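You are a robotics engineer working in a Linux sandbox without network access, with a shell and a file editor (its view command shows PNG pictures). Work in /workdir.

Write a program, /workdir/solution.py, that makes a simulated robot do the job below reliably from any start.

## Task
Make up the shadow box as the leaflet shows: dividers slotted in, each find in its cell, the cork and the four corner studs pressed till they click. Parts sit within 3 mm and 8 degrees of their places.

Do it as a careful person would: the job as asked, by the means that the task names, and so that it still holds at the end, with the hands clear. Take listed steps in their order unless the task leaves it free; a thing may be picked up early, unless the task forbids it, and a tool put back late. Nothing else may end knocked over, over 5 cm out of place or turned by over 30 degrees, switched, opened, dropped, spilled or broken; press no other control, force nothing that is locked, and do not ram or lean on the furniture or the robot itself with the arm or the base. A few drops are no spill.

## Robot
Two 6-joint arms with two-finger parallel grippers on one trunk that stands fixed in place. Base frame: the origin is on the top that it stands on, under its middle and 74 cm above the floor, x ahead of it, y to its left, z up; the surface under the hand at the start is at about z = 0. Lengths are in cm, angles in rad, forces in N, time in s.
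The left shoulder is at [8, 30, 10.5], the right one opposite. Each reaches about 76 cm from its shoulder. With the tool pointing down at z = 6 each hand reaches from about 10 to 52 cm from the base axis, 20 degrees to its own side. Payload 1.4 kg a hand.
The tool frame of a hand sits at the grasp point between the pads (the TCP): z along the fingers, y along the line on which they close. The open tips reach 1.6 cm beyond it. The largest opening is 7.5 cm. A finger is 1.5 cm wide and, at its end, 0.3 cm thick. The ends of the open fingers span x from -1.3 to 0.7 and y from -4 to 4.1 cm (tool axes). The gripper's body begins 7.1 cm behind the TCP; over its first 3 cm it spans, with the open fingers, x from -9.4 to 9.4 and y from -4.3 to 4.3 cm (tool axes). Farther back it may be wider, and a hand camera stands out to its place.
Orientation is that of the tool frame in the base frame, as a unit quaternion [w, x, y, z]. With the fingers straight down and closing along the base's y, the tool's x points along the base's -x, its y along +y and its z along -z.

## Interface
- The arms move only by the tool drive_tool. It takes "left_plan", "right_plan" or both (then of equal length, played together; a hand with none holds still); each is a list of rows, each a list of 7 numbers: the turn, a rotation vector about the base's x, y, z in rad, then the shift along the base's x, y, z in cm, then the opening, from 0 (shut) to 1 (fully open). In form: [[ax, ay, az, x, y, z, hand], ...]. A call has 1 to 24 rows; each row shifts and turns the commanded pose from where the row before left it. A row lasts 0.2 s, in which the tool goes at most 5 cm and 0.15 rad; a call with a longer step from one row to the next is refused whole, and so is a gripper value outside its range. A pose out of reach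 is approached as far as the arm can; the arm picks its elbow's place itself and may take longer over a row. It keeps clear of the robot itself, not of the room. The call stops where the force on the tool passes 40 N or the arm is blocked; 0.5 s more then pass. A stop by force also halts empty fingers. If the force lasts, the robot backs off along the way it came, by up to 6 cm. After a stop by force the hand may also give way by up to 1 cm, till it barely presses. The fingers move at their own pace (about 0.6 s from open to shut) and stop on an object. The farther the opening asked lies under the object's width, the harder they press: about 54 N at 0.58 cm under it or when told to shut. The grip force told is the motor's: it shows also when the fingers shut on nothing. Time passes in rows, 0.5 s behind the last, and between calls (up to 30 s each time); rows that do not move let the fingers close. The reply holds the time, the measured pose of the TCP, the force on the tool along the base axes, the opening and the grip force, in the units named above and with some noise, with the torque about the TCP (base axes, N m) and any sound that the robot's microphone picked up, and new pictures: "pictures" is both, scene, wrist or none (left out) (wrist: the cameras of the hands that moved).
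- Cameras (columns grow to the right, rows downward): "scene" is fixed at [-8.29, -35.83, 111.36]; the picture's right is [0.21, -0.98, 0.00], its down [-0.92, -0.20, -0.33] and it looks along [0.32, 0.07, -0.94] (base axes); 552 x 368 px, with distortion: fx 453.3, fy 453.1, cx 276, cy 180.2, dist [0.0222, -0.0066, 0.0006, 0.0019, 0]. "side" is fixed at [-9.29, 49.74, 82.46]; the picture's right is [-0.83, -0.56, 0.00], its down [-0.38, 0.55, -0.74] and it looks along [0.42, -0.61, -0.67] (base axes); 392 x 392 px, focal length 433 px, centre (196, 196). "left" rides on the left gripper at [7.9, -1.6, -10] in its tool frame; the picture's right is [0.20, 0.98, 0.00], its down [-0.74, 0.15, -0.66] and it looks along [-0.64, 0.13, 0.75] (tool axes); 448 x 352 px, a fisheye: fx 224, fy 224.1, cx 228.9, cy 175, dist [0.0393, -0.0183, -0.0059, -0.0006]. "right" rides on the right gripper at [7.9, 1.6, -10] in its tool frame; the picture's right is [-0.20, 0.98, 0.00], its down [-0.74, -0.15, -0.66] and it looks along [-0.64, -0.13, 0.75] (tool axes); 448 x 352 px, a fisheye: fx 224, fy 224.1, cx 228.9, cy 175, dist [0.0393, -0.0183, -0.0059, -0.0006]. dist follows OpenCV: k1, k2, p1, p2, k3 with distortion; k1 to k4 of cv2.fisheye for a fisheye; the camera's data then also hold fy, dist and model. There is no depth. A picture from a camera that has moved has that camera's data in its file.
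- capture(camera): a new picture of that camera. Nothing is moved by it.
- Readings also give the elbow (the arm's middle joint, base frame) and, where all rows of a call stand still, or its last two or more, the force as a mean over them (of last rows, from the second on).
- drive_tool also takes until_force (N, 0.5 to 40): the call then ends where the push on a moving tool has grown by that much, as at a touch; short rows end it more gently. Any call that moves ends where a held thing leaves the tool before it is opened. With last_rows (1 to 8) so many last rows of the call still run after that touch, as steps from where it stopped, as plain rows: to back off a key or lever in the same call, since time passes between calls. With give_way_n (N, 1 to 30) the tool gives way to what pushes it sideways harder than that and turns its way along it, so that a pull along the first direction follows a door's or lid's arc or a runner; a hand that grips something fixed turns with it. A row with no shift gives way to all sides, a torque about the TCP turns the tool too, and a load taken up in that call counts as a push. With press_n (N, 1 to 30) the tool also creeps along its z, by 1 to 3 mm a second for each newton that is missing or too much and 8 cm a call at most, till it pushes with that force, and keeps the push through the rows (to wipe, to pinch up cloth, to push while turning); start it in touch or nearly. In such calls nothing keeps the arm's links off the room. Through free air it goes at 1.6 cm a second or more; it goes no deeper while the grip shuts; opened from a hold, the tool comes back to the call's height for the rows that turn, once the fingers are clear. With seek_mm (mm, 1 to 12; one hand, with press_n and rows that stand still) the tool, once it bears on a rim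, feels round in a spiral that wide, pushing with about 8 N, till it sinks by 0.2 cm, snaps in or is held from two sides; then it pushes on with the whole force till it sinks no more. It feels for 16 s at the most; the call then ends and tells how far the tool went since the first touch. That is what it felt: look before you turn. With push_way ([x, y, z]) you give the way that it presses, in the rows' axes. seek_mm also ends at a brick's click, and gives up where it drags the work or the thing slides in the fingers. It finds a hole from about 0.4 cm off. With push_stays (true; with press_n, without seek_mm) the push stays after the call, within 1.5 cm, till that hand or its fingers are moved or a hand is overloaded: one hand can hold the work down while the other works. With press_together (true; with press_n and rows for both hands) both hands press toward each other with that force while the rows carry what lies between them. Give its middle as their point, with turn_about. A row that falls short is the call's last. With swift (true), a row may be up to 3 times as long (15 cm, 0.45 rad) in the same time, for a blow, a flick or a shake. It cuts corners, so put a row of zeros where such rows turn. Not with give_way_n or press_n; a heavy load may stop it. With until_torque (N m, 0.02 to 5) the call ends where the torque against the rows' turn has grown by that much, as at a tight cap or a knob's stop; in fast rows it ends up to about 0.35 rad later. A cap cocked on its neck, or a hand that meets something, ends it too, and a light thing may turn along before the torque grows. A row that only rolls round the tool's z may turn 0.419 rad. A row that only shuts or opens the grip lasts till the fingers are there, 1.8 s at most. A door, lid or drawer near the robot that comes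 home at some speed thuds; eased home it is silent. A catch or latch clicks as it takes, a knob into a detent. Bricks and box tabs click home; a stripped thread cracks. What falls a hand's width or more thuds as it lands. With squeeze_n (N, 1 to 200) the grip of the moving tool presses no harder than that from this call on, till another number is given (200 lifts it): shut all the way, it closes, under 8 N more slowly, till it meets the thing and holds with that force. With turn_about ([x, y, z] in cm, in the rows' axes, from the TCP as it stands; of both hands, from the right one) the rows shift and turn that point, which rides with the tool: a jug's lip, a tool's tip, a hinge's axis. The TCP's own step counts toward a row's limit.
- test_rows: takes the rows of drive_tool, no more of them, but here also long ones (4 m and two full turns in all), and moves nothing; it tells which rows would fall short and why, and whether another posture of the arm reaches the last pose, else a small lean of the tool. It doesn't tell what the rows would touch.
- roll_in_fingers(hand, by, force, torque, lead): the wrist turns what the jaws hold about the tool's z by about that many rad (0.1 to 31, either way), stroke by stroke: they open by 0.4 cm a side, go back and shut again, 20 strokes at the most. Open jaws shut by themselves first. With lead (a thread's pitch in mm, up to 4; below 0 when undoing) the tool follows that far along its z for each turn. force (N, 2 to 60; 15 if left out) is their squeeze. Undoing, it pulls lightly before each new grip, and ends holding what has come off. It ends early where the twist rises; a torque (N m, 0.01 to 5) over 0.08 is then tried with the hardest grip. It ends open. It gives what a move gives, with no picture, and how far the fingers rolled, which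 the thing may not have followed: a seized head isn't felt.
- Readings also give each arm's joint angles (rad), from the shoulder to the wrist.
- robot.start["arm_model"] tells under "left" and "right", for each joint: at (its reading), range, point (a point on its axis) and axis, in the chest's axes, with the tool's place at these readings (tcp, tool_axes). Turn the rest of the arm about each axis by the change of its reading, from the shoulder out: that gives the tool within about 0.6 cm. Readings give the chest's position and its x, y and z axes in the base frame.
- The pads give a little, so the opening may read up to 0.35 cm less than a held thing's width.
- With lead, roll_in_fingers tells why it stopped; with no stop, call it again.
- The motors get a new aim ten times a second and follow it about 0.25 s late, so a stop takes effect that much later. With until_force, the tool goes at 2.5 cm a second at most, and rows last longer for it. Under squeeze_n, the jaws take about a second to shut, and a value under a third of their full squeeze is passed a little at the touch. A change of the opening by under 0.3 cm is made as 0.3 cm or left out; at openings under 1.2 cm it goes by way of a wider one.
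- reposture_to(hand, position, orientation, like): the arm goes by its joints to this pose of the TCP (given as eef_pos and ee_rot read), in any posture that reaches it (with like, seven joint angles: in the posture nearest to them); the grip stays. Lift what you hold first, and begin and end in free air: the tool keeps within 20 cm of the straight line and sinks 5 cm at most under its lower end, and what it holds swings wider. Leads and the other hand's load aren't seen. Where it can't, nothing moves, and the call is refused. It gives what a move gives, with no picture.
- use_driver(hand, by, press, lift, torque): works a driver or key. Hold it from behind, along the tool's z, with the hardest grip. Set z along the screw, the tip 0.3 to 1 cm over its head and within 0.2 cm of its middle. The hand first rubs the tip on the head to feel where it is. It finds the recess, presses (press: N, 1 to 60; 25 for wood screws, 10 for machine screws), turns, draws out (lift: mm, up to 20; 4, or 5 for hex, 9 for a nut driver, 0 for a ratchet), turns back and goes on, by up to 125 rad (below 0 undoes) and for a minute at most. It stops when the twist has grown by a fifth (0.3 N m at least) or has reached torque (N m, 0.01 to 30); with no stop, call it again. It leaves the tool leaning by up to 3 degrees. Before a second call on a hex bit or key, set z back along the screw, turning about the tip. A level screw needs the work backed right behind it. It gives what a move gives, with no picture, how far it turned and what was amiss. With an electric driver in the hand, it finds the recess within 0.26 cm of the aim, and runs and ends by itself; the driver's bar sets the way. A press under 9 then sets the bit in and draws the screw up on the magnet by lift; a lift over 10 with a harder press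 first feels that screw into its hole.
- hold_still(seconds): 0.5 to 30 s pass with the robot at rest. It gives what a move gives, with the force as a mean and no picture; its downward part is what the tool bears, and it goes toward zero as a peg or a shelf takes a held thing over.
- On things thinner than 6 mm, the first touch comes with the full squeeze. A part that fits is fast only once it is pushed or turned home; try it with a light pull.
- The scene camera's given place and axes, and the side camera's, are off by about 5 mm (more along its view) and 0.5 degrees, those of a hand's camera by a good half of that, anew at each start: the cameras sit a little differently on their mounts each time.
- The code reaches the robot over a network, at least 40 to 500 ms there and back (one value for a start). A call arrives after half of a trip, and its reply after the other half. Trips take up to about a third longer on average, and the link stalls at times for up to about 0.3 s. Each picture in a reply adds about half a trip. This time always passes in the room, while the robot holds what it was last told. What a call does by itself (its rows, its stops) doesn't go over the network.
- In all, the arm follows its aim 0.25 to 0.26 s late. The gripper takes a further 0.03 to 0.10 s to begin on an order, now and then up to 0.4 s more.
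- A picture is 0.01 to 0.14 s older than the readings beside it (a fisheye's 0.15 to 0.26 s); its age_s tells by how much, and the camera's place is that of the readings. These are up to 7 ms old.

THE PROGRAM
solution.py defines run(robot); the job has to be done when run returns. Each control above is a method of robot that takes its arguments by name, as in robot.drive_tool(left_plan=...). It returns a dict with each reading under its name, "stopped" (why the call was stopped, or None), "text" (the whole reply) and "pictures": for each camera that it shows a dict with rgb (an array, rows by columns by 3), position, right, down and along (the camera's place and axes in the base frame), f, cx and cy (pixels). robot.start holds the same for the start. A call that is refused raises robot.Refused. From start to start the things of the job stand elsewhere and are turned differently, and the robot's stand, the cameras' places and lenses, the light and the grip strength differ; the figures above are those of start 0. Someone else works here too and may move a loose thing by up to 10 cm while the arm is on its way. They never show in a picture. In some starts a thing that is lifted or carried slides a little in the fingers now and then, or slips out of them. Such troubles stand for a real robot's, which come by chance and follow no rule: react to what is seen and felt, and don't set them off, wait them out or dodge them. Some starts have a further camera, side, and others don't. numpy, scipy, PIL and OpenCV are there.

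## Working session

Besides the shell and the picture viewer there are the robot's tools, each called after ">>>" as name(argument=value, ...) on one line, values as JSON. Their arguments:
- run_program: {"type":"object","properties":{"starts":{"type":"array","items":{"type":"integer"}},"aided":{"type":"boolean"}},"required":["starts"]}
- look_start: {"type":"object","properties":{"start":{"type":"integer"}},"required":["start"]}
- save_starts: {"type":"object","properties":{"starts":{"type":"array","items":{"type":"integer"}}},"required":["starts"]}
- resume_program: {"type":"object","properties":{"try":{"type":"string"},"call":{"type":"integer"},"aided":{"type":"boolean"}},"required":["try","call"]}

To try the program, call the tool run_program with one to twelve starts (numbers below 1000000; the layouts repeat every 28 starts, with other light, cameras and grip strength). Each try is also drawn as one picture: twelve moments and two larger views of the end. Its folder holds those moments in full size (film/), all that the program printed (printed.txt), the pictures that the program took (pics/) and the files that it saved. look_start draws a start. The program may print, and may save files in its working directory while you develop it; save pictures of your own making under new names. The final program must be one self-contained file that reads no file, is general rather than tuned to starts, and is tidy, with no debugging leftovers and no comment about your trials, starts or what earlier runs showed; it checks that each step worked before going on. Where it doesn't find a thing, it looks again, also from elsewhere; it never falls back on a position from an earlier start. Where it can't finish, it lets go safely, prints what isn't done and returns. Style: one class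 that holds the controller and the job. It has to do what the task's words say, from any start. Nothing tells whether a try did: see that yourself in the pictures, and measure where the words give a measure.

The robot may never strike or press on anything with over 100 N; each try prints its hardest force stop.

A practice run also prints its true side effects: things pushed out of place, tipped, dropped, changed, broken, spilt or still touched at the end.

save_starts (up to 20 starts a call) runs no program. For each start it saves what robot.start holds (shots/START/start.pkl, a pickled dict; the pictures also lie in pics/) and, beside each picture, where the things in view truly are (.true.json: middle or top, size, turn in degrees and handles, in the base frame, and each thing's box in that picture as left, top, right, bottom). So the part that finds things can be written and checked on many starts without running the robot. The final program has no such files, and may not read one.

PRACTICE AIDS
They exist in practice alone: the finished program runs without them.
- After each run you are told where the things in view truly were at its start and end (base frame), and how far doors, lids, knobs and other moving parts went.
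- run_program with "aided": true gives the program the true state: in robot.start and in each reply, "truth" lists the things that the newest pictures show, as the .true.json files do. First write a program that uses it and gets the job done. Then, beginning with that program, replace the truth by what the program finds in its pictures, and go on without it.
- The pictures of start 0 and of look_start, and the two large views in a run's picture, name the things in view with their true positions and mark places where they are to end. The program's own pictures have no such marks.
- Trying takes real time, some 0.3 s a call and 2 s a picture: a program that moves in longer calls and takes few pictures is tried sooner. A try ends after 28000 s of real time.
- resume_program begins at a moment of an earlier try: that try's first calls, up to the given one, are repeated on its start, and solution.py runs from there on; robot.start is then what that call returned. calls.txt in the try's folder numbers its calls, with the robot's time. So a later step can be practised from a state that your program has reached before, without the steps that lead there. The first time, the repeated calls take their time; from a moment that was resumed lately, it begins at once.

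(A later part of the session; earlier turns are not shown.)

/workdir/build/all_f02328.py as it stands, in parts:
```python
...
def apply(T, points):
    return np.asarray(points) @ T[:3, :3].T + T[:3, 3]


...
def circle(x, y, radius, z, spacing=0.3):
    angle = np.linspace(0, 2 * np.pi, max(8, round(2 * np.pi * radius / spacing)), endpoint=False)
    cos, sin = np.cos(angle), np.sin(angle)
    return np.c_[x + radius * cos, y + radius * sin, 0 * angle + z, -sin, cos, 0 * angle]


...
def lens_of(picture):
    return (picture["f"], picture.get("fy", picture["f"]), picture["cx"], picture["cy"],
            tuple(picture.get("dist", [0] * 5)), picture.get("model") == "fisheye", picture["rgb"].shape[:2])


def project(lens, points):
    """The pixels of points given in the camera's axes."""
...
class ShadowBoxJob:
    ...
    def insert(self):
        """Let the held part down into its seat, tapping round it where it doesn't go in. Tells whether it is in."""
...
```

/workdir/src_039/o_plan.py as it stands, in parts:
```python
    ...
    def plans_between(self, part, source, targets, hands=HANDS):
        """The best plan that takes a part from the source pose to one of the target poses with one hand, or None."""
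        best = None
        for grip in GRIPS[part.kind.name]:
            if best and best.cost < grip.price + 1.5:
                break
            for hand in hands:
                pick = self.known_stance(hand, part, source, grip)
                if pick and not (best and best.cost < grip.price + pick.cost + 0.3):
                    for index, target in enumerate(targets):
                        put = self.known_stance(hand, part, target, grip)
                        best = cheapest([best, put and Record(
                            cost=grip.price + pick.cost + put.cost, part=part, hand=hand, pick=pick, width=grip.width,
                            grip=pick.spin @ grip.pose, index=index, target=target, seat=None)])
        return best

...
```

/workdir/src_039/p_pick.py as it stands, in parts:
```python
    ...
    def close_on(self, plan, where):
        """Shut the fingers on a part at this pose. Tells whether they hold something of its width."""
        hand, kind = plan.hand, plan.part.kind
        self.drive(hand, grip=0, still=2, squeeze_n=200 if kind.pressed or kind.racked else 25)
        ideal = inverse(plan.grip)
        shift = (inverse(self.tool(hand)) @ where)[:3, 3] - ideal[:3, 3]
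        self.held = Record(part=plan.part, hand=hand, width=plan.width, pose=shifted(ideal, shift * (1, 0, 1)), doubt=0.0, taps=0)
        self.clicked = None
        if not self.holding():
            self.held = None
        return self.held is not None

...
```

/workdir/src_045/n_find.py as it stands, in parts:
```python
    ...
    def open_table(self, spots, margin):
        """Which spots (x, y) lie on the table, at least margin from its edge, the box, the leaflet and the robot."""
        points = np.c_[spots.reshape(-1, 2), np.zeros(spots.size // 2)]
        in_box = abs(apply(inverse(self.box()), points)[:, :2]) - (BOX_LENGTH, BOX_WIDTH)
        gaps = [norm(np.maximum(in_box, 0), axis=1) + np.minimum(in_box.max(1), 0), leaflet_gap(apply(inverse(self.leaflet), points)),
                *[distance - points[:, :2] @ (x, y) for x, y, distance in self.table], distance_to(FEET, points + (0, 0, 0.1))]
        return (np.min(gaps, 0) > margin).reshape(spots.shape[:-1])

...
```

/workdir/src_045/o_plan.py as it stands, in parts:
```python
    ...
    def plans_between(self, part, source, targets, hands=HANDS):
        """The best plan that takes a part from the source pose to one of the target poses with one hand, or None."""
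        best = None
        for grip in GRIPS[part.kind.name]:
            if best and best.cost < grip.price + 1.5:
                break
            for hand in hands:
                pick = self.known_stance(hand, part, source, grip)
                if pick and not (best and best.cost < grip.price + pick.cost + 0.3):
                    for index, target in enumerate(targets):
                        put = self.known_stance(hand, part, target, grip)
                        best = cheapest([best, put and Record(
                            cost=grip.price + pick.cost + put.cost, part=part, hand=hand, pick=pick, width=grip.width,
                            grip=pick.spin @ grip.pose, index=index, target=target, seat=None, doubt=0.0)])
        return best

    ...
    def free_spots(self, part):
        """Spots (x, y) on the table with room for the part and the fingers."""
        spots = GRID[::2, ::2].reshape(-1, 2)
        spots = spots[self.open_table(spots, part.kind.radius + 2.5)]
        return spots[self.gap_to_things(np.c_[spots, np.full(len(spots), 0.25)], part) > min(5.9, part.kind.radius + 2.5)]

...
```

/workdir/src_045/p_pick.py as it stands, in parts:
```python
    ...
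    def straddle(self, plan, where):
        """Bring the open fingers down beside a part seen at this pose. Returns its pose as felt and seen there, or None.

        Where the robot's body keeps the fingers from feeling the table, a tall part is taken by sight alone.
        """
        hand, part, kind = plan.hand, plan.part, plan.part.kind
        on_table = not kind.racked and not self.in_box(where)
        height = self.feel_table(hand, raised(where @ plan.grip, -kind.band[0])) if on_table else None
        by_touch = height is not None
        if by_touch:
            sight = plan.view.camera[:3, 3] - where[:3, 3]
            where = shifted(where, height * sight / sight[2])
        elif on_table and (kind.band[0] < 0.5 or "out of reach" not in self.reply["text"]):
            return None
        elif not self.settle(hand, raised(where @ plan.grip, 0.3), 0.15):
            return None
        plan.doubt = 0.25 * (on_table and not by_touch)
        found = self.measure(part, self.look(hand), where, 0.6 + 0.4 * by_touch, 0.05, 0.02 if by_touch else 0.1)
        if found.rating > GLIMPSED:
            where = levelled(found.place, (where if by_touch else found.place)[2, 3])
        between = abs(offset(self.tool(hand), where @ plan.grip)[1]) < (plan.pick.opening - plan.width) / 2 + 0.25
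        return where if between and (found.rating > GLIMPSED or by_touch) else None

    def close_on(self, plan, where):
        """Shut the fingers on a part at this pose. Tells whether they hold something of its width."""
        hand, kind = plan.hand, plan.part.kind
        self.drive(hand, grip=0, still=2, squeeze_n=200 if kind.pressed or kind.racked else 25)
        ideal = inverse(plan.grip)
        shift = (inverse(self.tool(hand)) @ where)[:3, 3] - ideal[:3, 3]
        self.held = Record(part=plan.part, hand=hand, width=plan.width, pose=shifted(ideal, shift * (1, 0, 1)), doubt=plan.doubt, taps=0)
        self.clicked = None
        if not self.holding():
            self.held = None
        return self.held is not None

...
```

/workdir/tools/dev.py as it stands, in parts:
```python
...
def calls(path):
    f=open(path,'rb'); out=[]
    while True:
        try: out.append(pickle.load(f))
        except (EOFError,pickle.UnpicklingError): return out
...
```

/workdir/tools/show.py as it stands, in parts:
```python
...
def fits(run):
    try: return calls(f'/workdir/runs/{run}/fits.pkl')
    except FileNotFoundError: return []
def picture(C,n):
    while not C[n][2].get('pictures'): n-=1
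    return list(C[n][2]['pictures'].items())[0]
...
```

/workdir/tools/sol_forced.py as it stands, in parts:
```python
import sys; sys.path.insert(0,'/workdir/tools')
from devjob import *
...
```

```bash
cd /workdir; python - <<'E'
import sys; sys.path.insert(0,'tools'); from ed import *
sub('src/o_plan.py','''        """Spots (x, y) on the table with room for the part and the fingers."""
        spots = GRID[::2, ::2].reshape(-1, 2)
        spots = spots[self.open_table(spots, part.kind.radius + 2.5)]''','''        """Spots (x, y) on the table ahead of the robot with room for the part and the fingers."""
        spots = GRID[::2, ::2].reshape(-1, 2)
        spots = spots[self.open_table(spots, part.kind.radius + 2.5) & (spots[:, 0] > 0)]''')
sub('src/o_plan.py',"target=target, seat=None, doubt=0.0)])","target=target, seat=None)])")
sub('src/p_pick.py','''        plan.doubt = 0.25 * (on_table and not by_touch)
''','''        if on_table and not by_touch and plan.seat is not None:
            plan.seat = plan.target = None
''')
sub('src/p_pick.py',"doubt=plan.doubt, taps=0)","doubt=0.0, taps=0)")
sub('src/p_pick.py',"a tall part is taken by sight alone.","a tall part is taken by sight alone, only to be set down elsewhere.")
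E
cat src/r_work.py; grep -n "def measure" -A48 src/n_find.py; sed -n 1,60p tools/lg.sh; tools/lg.sh 045_start284 60 130 | cut -c1-170
```

```text
    # ---- the job

    def check_seat(self, part, view, box):
        """Whether a picture, in which the box has this pose, shows a part in its seat."""
        kind, expected = part.kind, inverse(view.camera) @ box @ part.seat
        spread = [0.2, 0.2, 0.05, 0.03, 0.03, 0.1 if kind.period else 1e-4]
        starts = [expected @ flat_pose(0, 0, kind.period * share) for share in ((0, -0.3, 0.3) if 0 < kind.period < 1 else (0,))]
        found = max((fit(view, kind.solid, expected, spread, (4, 3, 2, 1.5), start, self.others_in(view, part)) for start in starts),
                    key=lambda each: each.share)
        upper = pose((0, 0, 0.6 * kind.height))
        miss = offset(expected @ upper, found.pose @ upper)
        rating = found.share * (0.5 + 0.5 * looks_like(kind, view, found.pose))
        part.tilted = kind.shallow and abs(miss[3]) > 0.028  # one end lies on the rim of its recess
        return rating > 0.55 and norm(miss[:2]) < 0.27 and abs(miss[5]) < 0.11

    def inspect(self, parts, hand):
        """Check by sight that parts sit in their seats, from several places if need be.

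        A part that shows elsewhere counts as loose again.
        """
        def outlooks():
            yield self.look(hand)
            for side in (hand, OTHER[hand]):
                self.park(OTHER[side])
                yield from filter(None, (self.look_from(side, q, FULL_OPENING) for q in self.box_views(side, 4)))

        views = []
        for view in outlooks():
            views.append(view)
            box = self.sight_box(view)
            for part in parts:
                part.confirmed = box is not None and self.check_seat(part, view, box)
            parts = [part for part in parts if not part.confirmed]
            if not parts:
                break
        for part in parts:
            seat, part.seat = part.seat, None
            if self.search(part, views, self.box() @ seat) < FOUND + 0.1:
                part.pose = None if part.kind.racked else self.find_astray(part, self.box() @ seat, views)
                part.seat = seat if part.pose is None else None

    def find_astray(self, part, seat, views):
        """The pose of a part that two views show askew on its seat or beside it; else None."""
        found = [self.measure(part, view, seat, 2.5, np.pi) for view in self.sights_of(part.kind, seat, views)[:4]]
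        places = [each.place for each in sorted(found, key=lambda each: -each.rating) if each.rating > FOUND]
        if sum(norm(place[:2, 3] - places[0][:2, 3]) < 0.4 for place in places) < 2:
            return None
        miss = min((abs(offset(seat @ spin, places[0])) for spin in part.kind.spins), key=lambda each: each[5])
        return levelled(places[0], seat[2, 3]) if norm(miss[:2]) > 0.35 or miss[5] > 0.12 else None

    def regrip(self, part, higher):
        """Take a seated part in the fingers, this much higher than usual, in a stance not used for that yet. Tells whether it is held."""
        self.stances.clear()
        expected = self.place_of(part)
        plan = self.plans_between(part, expected, [expected])
        view = plan and self.hover(plan.hand, plan.pick, plan.pick.opening)
        box = self.sight_box(view) if view else None
        if box is None or norm(offset(expected, box @ part.seat)[:2]) > 1.5:
            return False
        self.shun(plan.hand, plan.pick, 10)
        where = raised(box @ part.seat, higher)
        if self.settle(plan.hand, where @ plan.grip, 0.12, upright=1) and self.close_on(plan, where):
            self.held.opening = plan.pick.opening
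            return True
        self.drive(plan.hand, grip=plan.pick.opening)
        self.rise(plan.hand)
        return False

    def mend(self, part):
        """Press a part on again that hasn't clicked. Lift a divider or the domino out, once, that isn't seen to sit right."""
        kind = part.kind
        for _ in range(5 * (part.seat is not None)):
            amiss = part.tilted or ((kind.racked or kind.shallow) and not part.confirmed)
            if amiss and not part.lifted and self.regrip(part, 0.4 if kind.racked else 0.1):
                part.seat, part.lifted = None, True
                self.rise(self.held.hand, step=0.9)
                if kind.racked:
                    self.square_up()
                return
            if not part.home and self.regrip(part, 0.25):
                self.press(self.tool(self.held.hand))
                self.let_go(self.held.opening)
                part.home = bool(self.clicked)

    def install(self, kind):
        """Put all parts of a kind in their seats. Tells whether they are."""
        for _ in range(13 + 3 * len(kind.goals)):
            parts = [part for part in self.parts if part.kind is kind and part.seat is None]
            if not parts:
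                return True
            plan = self.approach([part for part in parts if part.pose is not None])
            if plan is None:
                if not any(self.shove(part) for part in parts):
                    for part in parts:
                        self.mistrust(part)
                    self.shunned.clear()
                    self.look_everywhere(kind)
            elif self.pick_up(plan):
                if plan.seat is None:
                    self.set_down(plan.target)
                elif self.deliver(plan.seat):
                    self.inspect([plan.part], plan.hand)
                    self.mend(plan.part)
            if self.held and self.holding() and not self.set_down() and self.holding():
                return False
            if self.held:
                self.lose()
        return all(part.seat is not None for part in self.parts if part.kind is kind)

    def make_up(self):
        """Take the leaflet's steps in their order, as far as they work, and look the result over."""
        self.survey()
        for _ in range(2):
            if not all(self.install(kind) for kind in KINDS):
                return
            uppermost = {part.seat[:2].tobytes(): part for part in self.parts}
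            self.inspect(list(uppermost.values()), min(HANDS, key=lambda hand: self.reading(hand)[2, 3]))
            if all(part.seat is not None for part in self.parts):
                return

    def wind_up(self):
        """Lower what is still held till it rests, let go of it, and take the hands away."""
        if self.held:
            hand = self.held.hand
            for _ in range(40):
                before = self.tool(hand)
                if not self.glide(hand, raised(before, -0.8), step=0.4, still=1) or self.tool(hand)[2, 3] > before[2, 3] - 0.2:
                    break
            self.let_go(self.held.width + 1.5, steadying=True)
        for hand in sorted(HANDS, key=lambda side: self.reading(side)[2, 3]) if self.table is not None else ():
            self.rise(hand)
            self.park(hand)

    def report(self):
        missing = [part.kind.name for part in self.parts if part.seat is None]
        unseen = [part.kind.name for part in self.parts if part.seat is not None and not part.confirmed]
        loose = [part.kind.name for part in self.parts if part.seat is not None and not part.home]
        for names, fault in ((missing, "Not done, not in the box:"), (unseen, "Put in, but not seen to sit right:"),
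                             (loose, "Put on, but not heard to click:")):
            if names:
                print(fault, ", ".join(names))
        if not (missing or unseen or loose):
            print("The shadow box is made up.")


def run(robot):
    job = ShadowBoxJob(robot)
    for stage in (job.make_up, job.wind_up):
        try:
            stage()
        except (robot.Refused, ArithmeticError, LookupError, TypeError, ValueError) as error:
            print("Had to stop:", repr(error))
    job.report()
26:    def measure(self, part, view, where, reach, turn, height_spread=0.15):
27-        """Fit a part that stands within reach of a pose, turned by up to turn. The rating goes from 0 to 1."""
28-        kind, expected = part.kind, inverse(view.camera) @ where
29-        others = [(solid, T) for solid, T in self.others_in(view, part)
30-                  if 1 < norm(T[:3, 3] - expected[:3, 3]) < solid.reach + kind.radius + 6]
31-        turn = min(turn, kind.period / 2)
32-        turns = np.linspace(-turn, turn, 2 * round(turn * kind.radius / 0.2) + 1)
33-        spread = [0.5, 0.5, height_spread, 0.008, 0.008, 0.1 if kind.period else 1e-4]
34-        starts = scan(view, kind.solid, expected, reach, turns if len(turns) > 1 else [0], 0.15, others)[:3]
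35-        if kind.racked and norm(expected[:3, 3]) < 23:
36-            starts += [start @ pose((x, 0, 0)) for start in starts[:1] for x in np.linspace(-0.75, 0.75, 10)]
37-
38-        def rated(start):
39-            found = fit(view, kind.solid, start, spread, (2.5, 2, 2, 1.5), others=others)
40-            found.rating, found.place = found.share * looks_like(kind, view, found.pose), view.camera @ found.pose
41-            if not kind.racked and not self.in_box(where):
42-                found.rating *= stands_on_table(kind, view, found.pose, others)
43-                found.rating *= 1 if self.is_vacant(part, levelled(found.place)) else 0.5
44-            return found
45-
46-        best = max(map(rated, starts), key=lambda found: found.rating, default=Record(rating=0.0, place=where))
47-        if kind.radius > 10 and reach > 1 and best.rating:  # while its place is rough, it may be one notch off
48-            rival = max((rated(best.pose @ pose((x, 0, 0))) for x in (-6, 6)), key=lambda found: found.rating * found.count)
49-            if rival.rating * rival.count > 1.15 * best.rating * best.count:
50-                return rival
51-        return best
52-
53-    def sights_of(self, kind, where, views):
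54-        """The views that show a part at this pose, the best first."""
55-        points = apply(where, np.c_[kind.around[::7], kind.around[::7, 0] * 0 + kind.height / 2])
56-        rated = [(self.shows(view.camera, view, points).mean() ** 2 / norm(view.camera[:3, 3] - where[:3, 3]), view) for view in views]
57-        return [view for merit, view in sorted(rated, key=lambda pair: -pair[0]) if merit > 0.003]
58-
59-    def rate_candidate(self, part, where, views):
60-        """The rating and the pose of a part near this pose, by the views that show it best."""
61-        kind = part.kind
62-        where = levelled(where, self.ground(kind, where))
63-        found = [self.measure(part, view, where, 1.2 + kind.radius / 8, np.pi if kind.radius < 3 else 0.05)
64-                 for view in self.sights_of(kind, where, views)[:3]]
65-        if not found:
66-            return 0.0, where
67-        best = max(found, key=lambda each: each.rating)
68-        agreeing = sum(each.rating for each in found if norm(each.place[:2, 3] - best.place[:2, 3]) < 1)
69-        return (best.rating + agreeing / len(found)) / 2 * (1.6 if kind.solid.drawn else 1), levelled(best.place, where[2, 3])
70-
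71-    def credit(self, where):
72-        """How far to believe in a part at this pose: the edges of the leaflet and of the robot's feet resemble some parts."""
73-        spot = where[None, :3, 3]
74-        return 1.0 if min(distance_to(FEET, spot), leaflet_gap(apply(inverse(self.leaflet), spot))) > 2 else 0.65
#!/bin/bash
# lg.sh RUN from to
awk -v a=$2 -v b=$3 '{n=substr($1,2)+0; if (n>=a && n<=b) print}' /workdir/runs/$1/log.txt | cut -c1-${4:-130}
#61 t150  box share 0.77 n 417 [-0.03 0.15 0.26] [17 -6 2]
#61 t150  held merit 0.65 [-0.16 -0.00 -0.02] [2 3 0]  
#62 t152  settle True n 1 err [0.13 0.09 -0.04] miss [0.09 0.11 2.89] 5
#63 t152  box share 0.78 n 409 [-0.07 -0.10 0.10] [12 -10 5]
#63 t152  held merit 0.71 [-0.00 -0.01 0.00] [2 -0 -2]  miss [0.00 -0.03 2.87] -1
#67 t160  settle True n 4 err [-0.04 0.05 -0.08] miss [-0.05 0.04 2.70] -1
#68 t162  glide lower_to  err [0.02 -0.03 0.07] F [-1 0 -0] miss [0.04 -0.01 1.80] -1
#69 t163  glide work_in 3 err [-0.13 0.06 -0.46] F [0 -1 1] miss [-0.17 0.06 0.53] -2
#70 t165  glide work_in 3 err [-0.10 0.05 0.13] F [-1 0 5] miss [-0.10 0.05 -0.14] -3
#70 t165 insert True miss [-0.10 0.05 -0.14] -3
#71 t166  glide ease  err [-0.04 -0.05 0.03] F [-0 4 1] 
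#73 t168  glide rise  err [0.06 0.04 -0.44] F [-0 0 0] 
#73 t168  box share 0.78 n 360 [0.02 -0.02 0.05] [9 -8 1]
#73 t168 SEATED long divider rating 0.81 share 0.81 n 141 [-0.09 0.05 -0.05] [44 50 0]
#73 t168 PLAN short divider left lean 0 hold -2.3 cost 1.2 w0.4/2.4 lead 0 gap 9.5 from [26 23] to [16 -2] 
#75 t172  measure short divider 0.67 [0.65 0.05 0.01 -0.01]
#77 t176  settle True n 2 err [-0.00 -0.02 -0.00] 
#79 t178  settle True n 1 err [-0.02 -0.01 0.06] 
#80 t180  close True 0.31 52.8 [-0.05 0.00 0.04]
#81 t182  glide rise  err [-0.11 0.11 -0.44] F [1 -1 -1] 
#81 t182  held merit 0.91 [-0.05 -0.01 -0.03] [1 14 5]  
#81 t182 pick True
#83 t185  box share 0.87 n 567 [0.17 0.12 0.06] [14 -12 -3]
#83 t185  held merit 0.75 [0.02 -0.01 0.00] [-2 -0 -3]  
#84 t187  settle True n 1 err [0.13 0.08 -0.01] miss [0.09 -0.13 2.93] 2
#85 t187  box share 0.85 n 530 [-0.03 -0.00 0.01] [13 -9 2]
#85 t187  held merit 0.69 0.81 [0.38 -0.00 0.43] [1 -105 4] SLID miss [0.40 0.01 2.56] 1
#89 t195  settle True n 4 err [0.01 0.00 0.06] miss [-0.00 -0.00 3.14] -1
#90 t197  glide lower_to  err [-0.03 0.02 0.30] F [0 -1 4] miss [0.01 0.04 1.73] -4
#91 t198  glide lower_to  err [-0.02 0.02 -0.04] F [0 0 1] miss [0.01 0.03 1.74] -4
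#92 t203  WIGGLE insert miss [-0.04 0.02 1.75] -6
#93 t205  glide lower_to  err [0.00 -0.03 0.22] F [0 -0 4] miss [-0.04 0.01 1.65] -4
#94 t206  glide work_in 3 err [0.00 0.07 0.14] F [-1 1 7] miss [0.05 0.02 1.01] 3
#95 t207  glide work_in 3 err [-0.04 0.06 0.70] F [-0 1 8] miss [0.03 0.06 0.93] -1
#96 t212  WIGGLE work_in miss [-0.01 0.12 0.91] 1
#97 t213  glide work_in 5 err [-0.04 0.08 0.76] F [0 1 12] miss [0.05 0.05 0.89] 4
#98 t218  WIGGLE work_in miss [0.10 0.07 0.86] 4
#99 t219  glide work_in 7 err [-0.07 0.14 0.75] F [-1 3 13] miss [0.09 0.10 0.83] 4
#99 t219 insert False miss [0.09 0.10 0.83] 4
#100 t220  glide ease  err [0.00 -0.00 0.11] F [0 -2 1] 
#101 t221  glide rise  err [0.02 0.13 -0.68] F [0 2 -2] 
#101 t221 SQUARE_UP
#104 t229  settle True n 1 err [-0.04 0.00 -0.07] 
#105 t232  glide square_up 13 err [-0.22 0.55 -0.50] F [1 -0 14] 
#106 t233  glide ease  err [0.03 0.00 0.09] F [-1 1 2] 
#107 t235  settle True n 1 err [0.06 -0.07 0.11] 
#108 t237  glide feel_table  err [-0.01 0.02 0.14] F [1 -0 3] 
#109 t238  glide feel_table  err [-0.05 -0.05 0.57] F [2 -1 6] 
#109 t238  table -0.43
#110 t239  glide rise  err [-0.16 0.09 -0.69] F [0 -0 -1] 
#110 t239  BLOCKED excess -0.43 
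#110 t239   square_up -> None 
#112 t245  box share 0.85 n 553 [0.13 0.18 0.04] [11 -9 -3]
#112 t245  held merit 0.61 [-0.13 0.01 0.01] [0 0 -1]  
#113 t247  settle True n 1 err [-0.01 0.06 0.02] miss [0.07 0.01 2.94] 2
#114 t247  box share 0.84 n 532 [-0.03 -0.04 -0.01] [7 -9 4]
#114 t247  held merit 0.58 0.67 [0.23 0.01 -0.24] [2 96 1] SLID miss [0.22 0.11 3.20] -3
#116 t251  settle True n 2 err [-0.02 0.03 0.47] miss [0.01 0.00 3.70] -1
#117 t251  box share 0.86 n 554 [-0.01 0.05 0.01] [8 -4 -1]
#117 t251  held merit 0.59 0.76 [0.30 -0.00 -0.15] [1 82 -7] SLID miss [0.35 0.02 3.86] -5
#119 t256  settle True n 2 err [-0.11 0.12 -0.15] miss [0.12 0.15 3.07] 1
#120 t256  box share 0.85 n 562 [0.03 0.07 0.04] [8 -5 -0]
#120 t256  held merit 0.47 0.70 [0.01 0.00 0.03] [-3 117 -2] SLID miss [0.17 0.12 3.00] -0
#125 t266  settle True n 5 err [-0.03 -0.07 -0.21] miss [-0.07 0.01 2.87] -3
#126 t268  glide lower_to  err [-0.04 0.07 0.58] F [0 -1 8] miss [0.03 0.07 2.02] 3
#127 t269  glide lower_to  err [-0.03 0.12 0.26] F [0 3 4] miss [0.09 0.07 2.05] 3
#128 t274  WIGGLE insert miss [0.03 0.07 2.05] -3
#129 t275  glide lower_to  err [-0.06 0.04 0.55] F [-0 -1 8] miss [0.00 0.08 1.99] 0
#129 t275  BLOCKED excess -0.49 miss [0.24 0.12 2.48] 0
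#130 t275  box share 0.83 n 543 [0.07 0.06 0.07] [8 -2 -5]
#130 t275  held merit 0.61 [-0.11 -0.01 -0.02] [-2 -4 7]  miss [0.11 0.08 2.45] 12
```

```bash
cd /workdir; grep -n "divider" -B1 -A8 src/c_models.py src/e_things.py | cut -c1-170 | head -120; cat tools/show.py; grep -n "def looks_like" -A22 src/*.py | cut -c1-170
```

```text
src/e_things.py-80-
src/e_things.py:81:def divider_model(half_length, notches, from_top):
src/e_things.py-82-    """A strip that stands on its edge along x, notched to half its height."""
src/e_things.py-83-    open_side, whole_side, middle = (2.55, 0.03, 1.27) if from_top else (0.03, 2.55, 1.3)
src/e_things.py-84-    ends = [-half_length, *[x + side * 0.26 for x in notches for side in (-1, 1)], half_length]
src/e_things.py-85-    corners, blocks = [], [(0, 0, half_length, 0.205, *sorted((whole_side, middle)))]
src/e_things.py-86-    for a, b in zip(ends[::2], ends[1::2]):
src/e_things.py-87-        corners += [(a, middle), (a, open_side), (b, open_side), (b, middle)]
src/e_things.py-88-        blocks.append(((a + b) / 2, 0, (b - a) / 2, 0.205, 0.03, 2.55))
src/e_things.py-89-    corners[0], corners[-1] = (-half_length, whole_side), (half_length, whole_side)
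--
src/e_things.py-145-    Its period is the least turn that leaves it as it was; a round part has none.
src/e_things.py:146:    Racked parts are the dividers. Only sight tells whether a part is in a shallow seat.
src/e_things.py-147-    """
src/e_things.py-148-    width = holds[0][0]
src/e_things.py-149-    height = sum(solid.dome[1:]) if solid.dome else solid.lines[:, 2].max()
src/e_things.py-150-    steps = np.arange(-90, 91) * 0.15
src/e_things.py-151-    plane = np.stack(np.meshgrid(steps, steps[70:111], [0]), -1).reshape(-1, 3)
src/e_things.py-152-    tall = (0, 0, 0, 0, -9, 9)
src/e_things.py-153-    gap = distance_to(model(solid.cones + tall, solid.blocks + tall), plane)
src/e_things.py-154-    spins = [flat_pose(0, 0, turn) for turn in np.arange(0, 2 * np.pi - 0.01, period or 15 * DEG)]
--
src/e_things.py-171-KINDS = [  # in the leaflet's order
src/e_things.py:172:    kind_of("long divider", divider_model(12.13, (-6, 0, 6), True), WOOD, [flat_pose(0, 0, 0, FLOOR)], RIM, (1.3, 2.55),
src/e_things.py-173-            [(0.4, -4.2, 0, 0), (0.4, 1.6, 0, 0)], np.pi, play=0.05),
src/e_things.py:174:    kind_of("short divider", divider_model(6.41, (0,), False), WOOD, [flat_pose(x, 0, np.pi / 2, FLOOR) for x in (-6, 0, 6)],
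src/e_things.py-175-            RIM, (1.3, 2.55), [(0.4, -2.2, 0, 0), (0.4, 1.6, 0, 0)], np.pi, play=0.05),
src/e_things.py-176-    kind_of("bottle", BOTTLE, ((-0.35, -0.07), (-1.3, -0.11)), in_cell(2, 1, FLOOR), 1.29, (1.0, 2.0), across(2.0), play=0.05),
src/e_things.py-177-    kind_of("teal spool", SPOOL, ((-0.7, 0.34), (-1.05, 0.51)), in_cell(3, -1, FLOOR), 2.52, (1.5, 2.8), across(2.35)),
src/e_things.py-178-    kind_of("red spool", SPOOL, ((0.8, -0.37), (1.25, -0.54)), in_cell(0, 1, FLOOR), 2.52, (1.5, 2.8), across(2.35)),
src/e_things.py-179-    kind_of("cork", CORK, ((0.62, 0.12), (0.8, 0.12)), in_cell(2, 1, FLOOR + 2.6), FLOOR + 3.1, (0.7, 1.4), across(1.6), pressed=True),
src/e_things.py-180-    kind_of("large bead", disc_model(1.46), ((0.5, -0.02), (1.5, 0.11)), in_cell(0, -1, 2.13), 4.1, (0.1, 0.8), across(3.0)),
src/e_things.py-181-    kind_of("large cog", cog_model(14, 1.66, 0.18), ((0.5, 0.14), (1.0, 0.29)), in_cell(3, 1, 2.13), 4.1, (0.1, 0.8),
src/e_things.py-182-            across(3.35, 14), 2 * np.pi / 14),
# show.py RUN out.png scale half n1 n2 ... : pictures of calls with the logged fits
from dev import *
def fits(run):
    try: return calls(f'/workdir/runs/{run}/fits.pkl')
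    except FileNotFoundError: return []
def picture(C,n):
    while not C[n][2].get('pictures'): n-=1
    return list(C[n][2]['pictures'].items())[0]
def shown(run,ns,s,half,box=True,marks=True):
    C=calls(f'/workdir/runs/{run}/calls.pkl'); F=fits(run); out=[]
    for n in ns:
        name,p=picture(C,n); v=Record(image=p['rgb'].astype(np.float32),lens=lens_of(p)); v.clear=np.full(v.image.shape[:2],255,np.uint8)
        im=cv2.resize(bgr(v),None,fx=s,fy=s,interpolation=cv2.INTER_CUBIC); c=project(v.lens,inverse(CAMERA[name])[:3,3]+[0,0,0]) if name in HANDS else (200,180)
        c=project(v.lens,apply(inverse(CAMERA[name]),[0,0,1.8]))
        for m,nm,hand,gr,items in F:
            if m==n and marks:
                v.clear=clear_pixels(v.lens,np.eye(4),np.empty((0,4)),gr)
                for it,col in zip(items,[(255,255,0),(0,255,255)]):
                    if it and not hasattr(it[0],'contents'): it[0].contents=()
                    if it and (box or col[0]): draw(v,it[0],it[1],s,it[2],im,col,r=9)
                if nm=='seated': c=project(v.lens,items[0][1][:3,3])
        im=crop(im,c,s,half) if half else im[::-1,::-1].copy()
        cv2.putText(im,str(n),(3,14),0,.5,(255,255,255),1); out.append(im)
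    return out
if __name__=='__main__':
    run,s,half,cols=sys.argv[1],float(sys.argv[2]),int(sys.argv[3]),int(sys.argv[4])
    ims=shown(run,[int(a) for a in sys.argv[5:]],s,half,box=not os.environ.get('NOBOX'),marks=not os.environ.get('BARE'))
    while len(ims)%cols: ims.append(ims[0]*0)
    cv2.imwrite('/workdir/v/a.png',np.vstack([np.hstack(ims[i:i+cols]) for i in range(0,len(ims),cols)]))
src/f_search.py:108:def looks_like(kind, view, T):
src/f_search.py-109-    """From 0 to 1: whether the top of a part at pose T in the camera's axes shows, and in the kind's colour."""
src/f_search.py-110-    tones = tones_at(view, apply(T, kind.face))
src/f_search.py-111-    if not len(tones):
src/f_search.py-112-        return 0.0
src/f_search.py-113-    return min(1.0, 1.6 * colour_likeness(kind, np.median(tones, 0)) ** 0.5) * min(1.0, 2.5 * len(tones) / len(kind.face))
src/f_search.py-114-
src/f_search.py-115-
src/f_search.py-116-def stands_out(kind, view, T):
src/f_search.py-117-    """From 0 to 1: whether the picture is yellower within the outline of a cork or stud at pose T than round it."""
src/f_search.py-118-    rim = cv2.convexHull(project(view.lens, apply(T, edges_of(kind.solid, inverse(T)[:3, 3])[:, :3])).astype(np.float32))[:, 0]
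src/f_search.py-119-    middle = (rim.min(0) + rim.max(0)) / 2
src/f_search.py-120-    tones = sample(view.tones, middle + (rim - middle) * np.array([0.55, 0.8, 1.2, 1.45])[:, None, None])
src/f_search.py-121-    yellow = np.clip((tones[..., GREEN] + tones[..., WARMTH] / 2 - 0.3) / 0.17, 0, 1)
src/f_search.py-122-    return np.clip((yellow[:2].mean() - yellow[2:].mean() - 0.3) / 0.45, 0, 1)
src/f_search.py-123-
src/f_search.py-124-
src/f_search.py-125-def stands_on_table(kind, view, T, others):
src/f_search.py-126-    """From 0 to 1: whether the table shows round a part at pose T in the camera's axes."""
src/f_search.py-127-    points = apply(T, np.c_[kind.around, np.zeros(len(kind.around))])
src/f_search.py-128-    for solid, where in [(kind.solid, T), *others]:
src/f_search.py-129-        back = inverse(where)
src/f_search.py-130-        points = points[~hides(solid, back[:3, 3], apply(back, points), 0.2)]
```

```bash
cd /workdir; cat src/d_vision.py | sed -n '/^def fit(/,/^def [a-z_]*(/p' | cut -c1-170; python tools/show.py 045_start284 1.0 0 3 74 79 81 83 85 87 2>&1 | tail -3
```

```text
def fit(view, solid, expected, spread, reaches, start=None, others=()):
    """Fit the model's pose in the camera's axes to the picture's edges.

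    It is expected with the given spread (standard deviations or a covariance of [shift, turn]). Returns the
    pose, the information that the picture holds on it, and the share of its edge points that were found.
    """
    T = expected if start is None else start
    prior = np.diag(np.array(spread, float) ** -2) if np.ndim(spread) == 1 else np.linalg.inv(spread)
    result = Record(pose=T, information=np.zeros((6, 6)), share=0.0, count=0)
    for reach in reaches:
        points, pixels, normals = seen_edges(view, solid, T, others)
        if len(points) < 8:
            break
        misses, weight = match_edges(view, pixels, normals, reach, solid.drawn)
        J = edge_jacobian(view.lens, T, points, normals)
        scale, step = max(0.35, reach / 4), np.zeros(6)
        for turn in range(5):
            robust = weight ** 2 / (1 + ((misses - J @ step) / (scale if turn else 3 * scale)) ** 2) / (2 * scale) ** 2
            information = J.T @ (J * robust[:, None])
            step = np.linalg.solve(information + prior, J.T @ (robust * misses) - prior @ offset(expected, T))
        T = nudged(T, step)
        found = (abs(misses - J @ step) < 0.7) * np.minimum(1, 2 * weight)
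        result = Record(pose=T, information=information, share=found.mean(), count=found.sum())
    return result


def edge_field(view, drawn):
```

View /workdir/v/a.png

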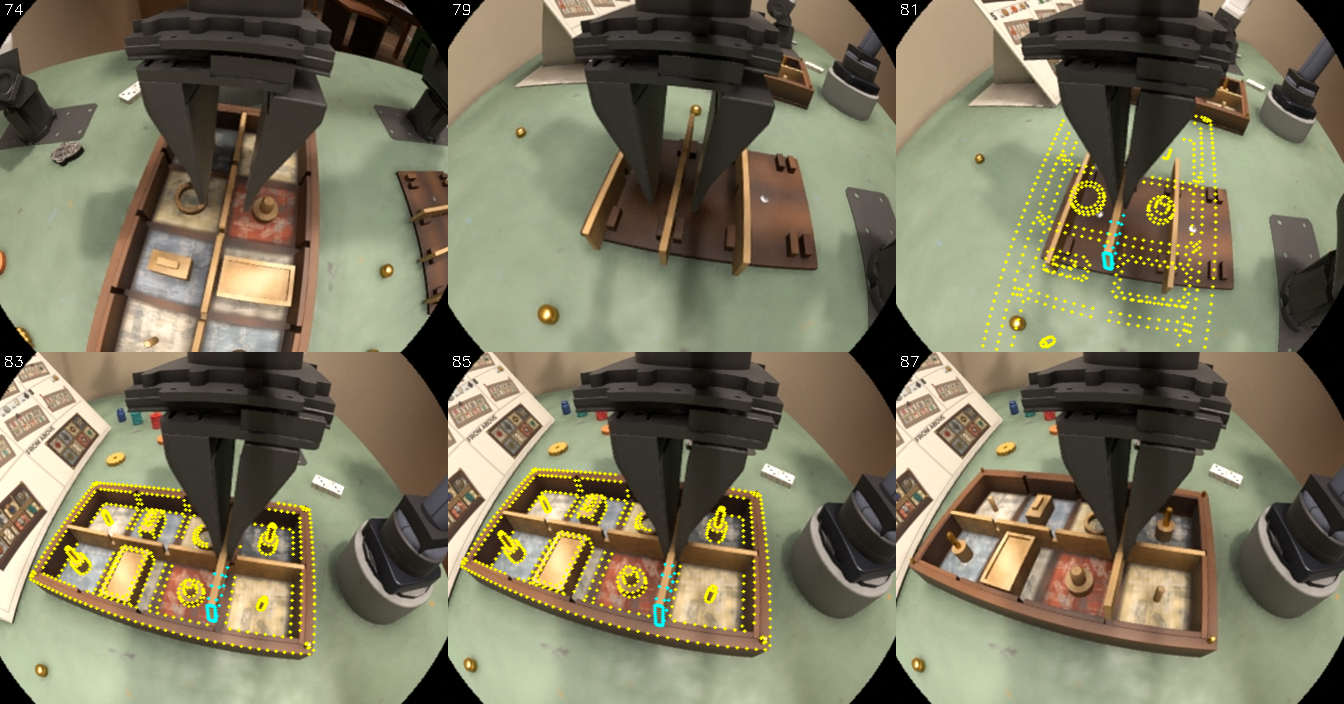

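```bash
cd /workdir; cat > /tmp/z.py <<'E'
import sys; sys.path.insert(0,'/workdir/tools')
from show import *
run='045_start284'
C=calls(f'/workdir/runs/{run}/calls.pkl')
ims=[]
for n in (81,83,85,89,101,112):
    name,p=picture(C,n); im=p['rgb'][::-1,::-1,::-1][195:300,185:245]
    im=cv2.resize(im,None,fx=3.6,fy=3.6,interpolation=cv2.INTER_CUBIC); im=np.clip(im*1.4,0,255).astype(np.uint8)
    cv2.putText(im,str(n),(3,14),0,.5,(255,255,255),1); ims.append(im)
F=fits(run); row=[]
for n,base in zip((81,83,85,89,101,112),ims):
    name,p=picture(C,n); lens=lens_of(p); im=base.copy()
    it=[x[4][1] for x in F if x[0]<=n and x[4][1]][-1]
    T=it[1]
    for a in ([6.41,.2,2.55],[6.41,-.2,2.55],[6.41,.2,0],[6.41,-.2,0],[-6.41,.2,2.55],[-6.41,-.2,2.55],[-6.41,.2,0],[-6.41,-.2,0]):
        u=project(lens,apply(T,np.array(a,float))); x=(447-u[0]-185+.5)*3.6; y=(351-u[1]-195+.5)*3.6
        cv2.circle(im,(int(x),int(y)),2,(255,255,0),-1)
    row.append(im)
cv2.imwrite('/workdir/v/a.png',np.vstack([np.hstack(ims),np.hstack(row)]))
E
cd tools && python /tmp/z.py
```

```text
(no output)
```

View /workdir/v/a.png

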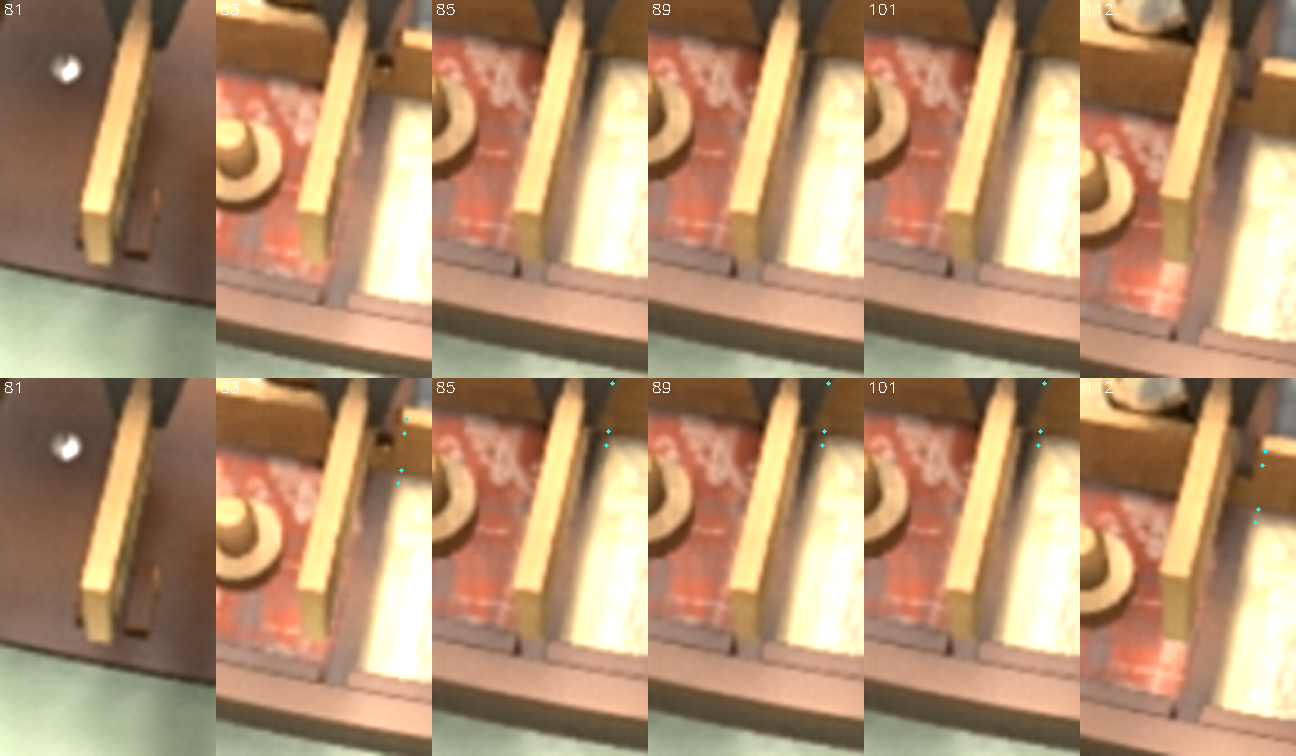

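```bash
cd /workdir; sed -i 's/it=\[x\[4\]\[1\] for x in F if x\[0\]<=n and x\[4\]\[1\]\]\[-1\]/it=[x[4][0] for x in F if x[0]<=n and x[4][0]][-1]/; s/(81,83,85,89,101,112)/(81,85,112,120,130,226)/g; s/np.vstack(\[np.hstack(ims),np.hstack(row)\])/np.hstack(row)/' /tmp/z.py; cd tools; python /tmp/z.py; cd ..; tools/lg.sh 045_start284 131 240 | grep -v "box share\|settle\|glide ease\|glide rise" | cut -c1-110
```

```text
#136 t286  glide lower_to  err [0.05 -0.03 0.80] F [0 -2 7] miss [0.05 -0.06 2.53] 1
#137 t288  glide lower_to  err [0.01 0.00 0.48] F [0 -2 4] miss [0.07 -0.01 2.56] -0
#138 t293  WIGGLE insert miss [0.09 0.01 2.48] -7
#139 t294  glide lower_to  err [-0.02 0.00 0.70] F [0 -1 6] miss [0.05 0.03 2.44] -7
#139 t294  BLOCKED excess -0.04 miss [0.05 0.03 2.44] -7
#140 t294  held merit 0.60 0.63 [0.09 0.00 0.02] [-1 -1 1]  miss [0.09 0.01 2.41] -6
#143 t300  glide lower_to  err [0.04 -0.10 0.80] F [-0 -2 5] miss [-0.17 -0.07 2.53] 1
#144 t301  glide lower_to  err [0.03 -0.08 0.48] F [0 -2 4] miss [-0.14 -0.05 2.56] 1
#145 t306  WIGGLE insert miss [-0.12 -0.04 2.56] -3
#146 t307  glide lower_to  err [0.02 -0.08 0.78] F [0 -1 6] miss [-0.15 -0.03 2.51] -3
#146 t307  BLOCKED excess 0.03 miss [-0.15 -0.03 2.51] -3
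#147 t307  held merit 0.55 0.59 [-0.13 -0.00 -0.03] [-1 3 2]  miss [-0.30 0.01 2.48] -1
#152 t317  glide lower_to  err [0.02 -0.01 0.71] F [-0 -1 5] miss [-0.02 0.06 2.44] -0
#153 t318  glide lower_to  err [0.02 0.02 0.38] F [-0 -0 3] miss [0.00 0.07 2.46] -0
#154 t323  WIGGLE insert miss [-0.00 0.06 2.46] -7
#155 t324  glide lower_to  err [0.04 -0.03 0.70] F [1 -2 6] miss [-0.03 0.06 2.43] -7
#155 t324  BLOCKED excess -0.05 miss [-0.03 0.06 2.43] -7
#156 t324  held merit 0.62 [0.12 0.01 0.03] [-1 -3 0]  miss [0.09 0.03 2.45] -6
#158 t328  glide lower_to  err [0.02 0.03 0.72] F [1 -1 5] miss [0.01 -0.07 2.46] -4
#159 t329  glide lower_to  err [0.04 0.07 0.39] F [0 1 3] miss [0.06 -0.08 2.47] -3
#160 t334  WIGGLE insert miss [0.07 -0.08 2.49] -2
#161 t336  glide lower_to  err [0.04 0.05 0.74] F [1 -1 5] miss [0.05 -0.08 2.47] -2
#161 t336  BLOCKED excess -0.01 miss [0.05 -0.08 2.47] -2
#162 t336  held merit 0.66 [0.08 0.00 0.02] [-1 -3 0]  miss [0.09 -0.02 2.44] -5
#165 t341  glide lower_to  err [0.03 0.04 0.67] F [1 -1 6] miss [0.18 -0.02 2.40] 5
#166 t342  glide lower_to  err [0.01 0.07 0.35] F [1 -1 2] miss [0.21 0.00 2.43] 3
#167 t347  WIGGLE insert miss [0.24 -0.00 2.45] -2
#168 t348  glide lower_to  err [0.02 0.07 0.68] F [1 -2 5] miss [0.21 0.01 2.41] -2
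#168 t348  BLOCKED excess -0.07 miss [0.21 0.01 2.41] -2
#169 t348  held merit 0.59 0.65 [-0.14 0.00 -0.03] [-1 2 2]  miss [0.10 -0.01 2.42] 2
#175 t360  glide lower_to  err [0.06 -0.05 0.67] F [1 -2 9] miss [-0.18 -0.08 2.41] -0
#176 t362  glide lower_to  err [0.05 0.02 0.38] F [-1 -2 3] miss [-0.11 -0.04 2.47] -2
#177 t367  WIGGLE insert miss [-0.06 -0.01 2.44] -1
#178 t368  glide lower_to  err [0.04 0.06 0.68] F [1 -1 7] miss [-0.08 -0.01 2.41] -2
#178 t368  BLOCKED excess -0.07 miss [-0.08 -0.01 2.41] -2
#179 t368  held merit 0.63 [0.19 0.00 0.04] [-0 -6 1]  miss [0.09 -0.01 2.41] -2
#185 t379  glide lower_to  err [0.03 -0.04 0.71] F [0 -2 6] miss [0.05 0.05 2.44] -2
#186 t380  glide lower_to  err [0.03 -0.00 0.38] F [-0 -1 3] miss [0.09 0.06 2.46] -2
#187 t385  WIGGLE insert miss [0.10 0.06 2.42] -9
#188 t386  glide lower_to  err [0.08 -0.01 0.65] F [-0 -1 6] miss [0.08 0.02 2.38] -6
#188 t386  BLOCKED excess -0.09 miss [0.08 0.02 2.38] -6
#189 t386  held merit 0.59 0.61 [-0.00 0.00 0.00] [-0 -2 0]  miss [0.09 0.00 2.38] -7
#194 t396  glide lower_to  err [0.01 -0.05 0.66] F [1 -1 5] miss [-0.16 -0.10 2.40] 0
#195 t397  glide lower_to  err [-0.00 -0.02 0.34] F [-1 -1 4] miss [-0.13 -0.09 2.42] -0
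#196 t402  WIGGLE insert miss [-0.15 0.06 2.43] -5
#197 t404  glide lower_to  err [-0.03 -0.01 0.65] F [0 -2 6] miss [-0.13 -0.04 2.38] -2
#197 t404  BLOCKED excess -0.10 miss [-0.13 -0.04 2.38] -2
#198 t404  held merit 0.65 [0.18 -0.00 0.04] [-1 -9 2]  miss [0.08 -0.01 2.38] 0
#202 t411  glide lower_to  err [-0.08 -0.05 0.62] F [-0 1 3] miss [0.01 -0.02 2.35] 1
#203 t412  glide lower_to  err [-0.07 -0.03 0.29] F [-1 2 2] miss [0.04 -0.03 2.37] 1
#204 t417  WIGGLE insert miss [0.05 0.08 2.38] -7
#205 t418  glide lower_to  err [-0.05 0.03 0.62] F [0 -1 5] miss [0.11 -0.01 2.35] -5
#205 t418  BLOCKED excess -0.13 miss [0.11 -0.01 2.35] -5
#206 t418  held merit 0.63 [-0.01 0.00 -0.00] [-1 -2 -1]  miss [0.08 -0.03 2.36] -7
#210 t426  glide lower_to  err [0.04 -0.10 0.70] F [1 -1 4] miss [-0.19 0.02 2.43] -5
#211 t427  glide lower_to  err [0.05 -0.07 0.36] F [0 0 3] miss [-0.16 0.03 2.45] -5
#212 t432  WIGGLE insert miss [-0.08 0.03 2.42] -6
#213 t433  glide lower_to  err [0.09 -0.05 0.66] F [1 -1 5] miss [-0.12 0.01 2.39] -6
#213 t433  BLOCKED excess -0.09 miss [-0.12 0.01 2.39] -6
#214 t433  held merit 0.54 0.63 [-0.18 0.00 -0.03] [-0 4 -0]  miss [-0.30 0.01 2.39] -5
#214 t433 insert False miss [-0.30 0.01 2.39] -5
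#216 t436 SQUARE_UP
#220 t448  glide square_up 13 err [0.33 0.50 0.07] F [1 0 16] 
#223 t452  glide feel_table  err [-0.01 0.08 0.78] F [2 0 5] 
#223 t452  table 0.23
#224 t454  BLOCKED excess 0.23 
#224 t454   square_up -> None 
#224 t454   deliver -> False 
#224 t454 SET_DOWN
#226 t455  held merit 0.32 0.35 [0.00 0.00 0.00] [0 0 0]  
#228 t460  glide feel_table  err [-0.00 0.04 0.57] F [2 1 4] 
#228 t460  table 0.02
#232 t465   set_down -> True 
#232 t465 PLAN short divider left lean 0 hold 1.5 cost 1.0 w0.4/2.4 lead 0 gap 6.1 from [21 23] to [16 -2] 
#234 t470  measure short divider 0.89 [0.13 -0.09 -0.12 -0.01]
#239 t477  close True 0.31 52.8 [0.02 -0.00 0.09]
#240 t480  held merit 0.81 [-0.01 -0.02 0.00] [0 2 4]  
#240 t480 pick True
```

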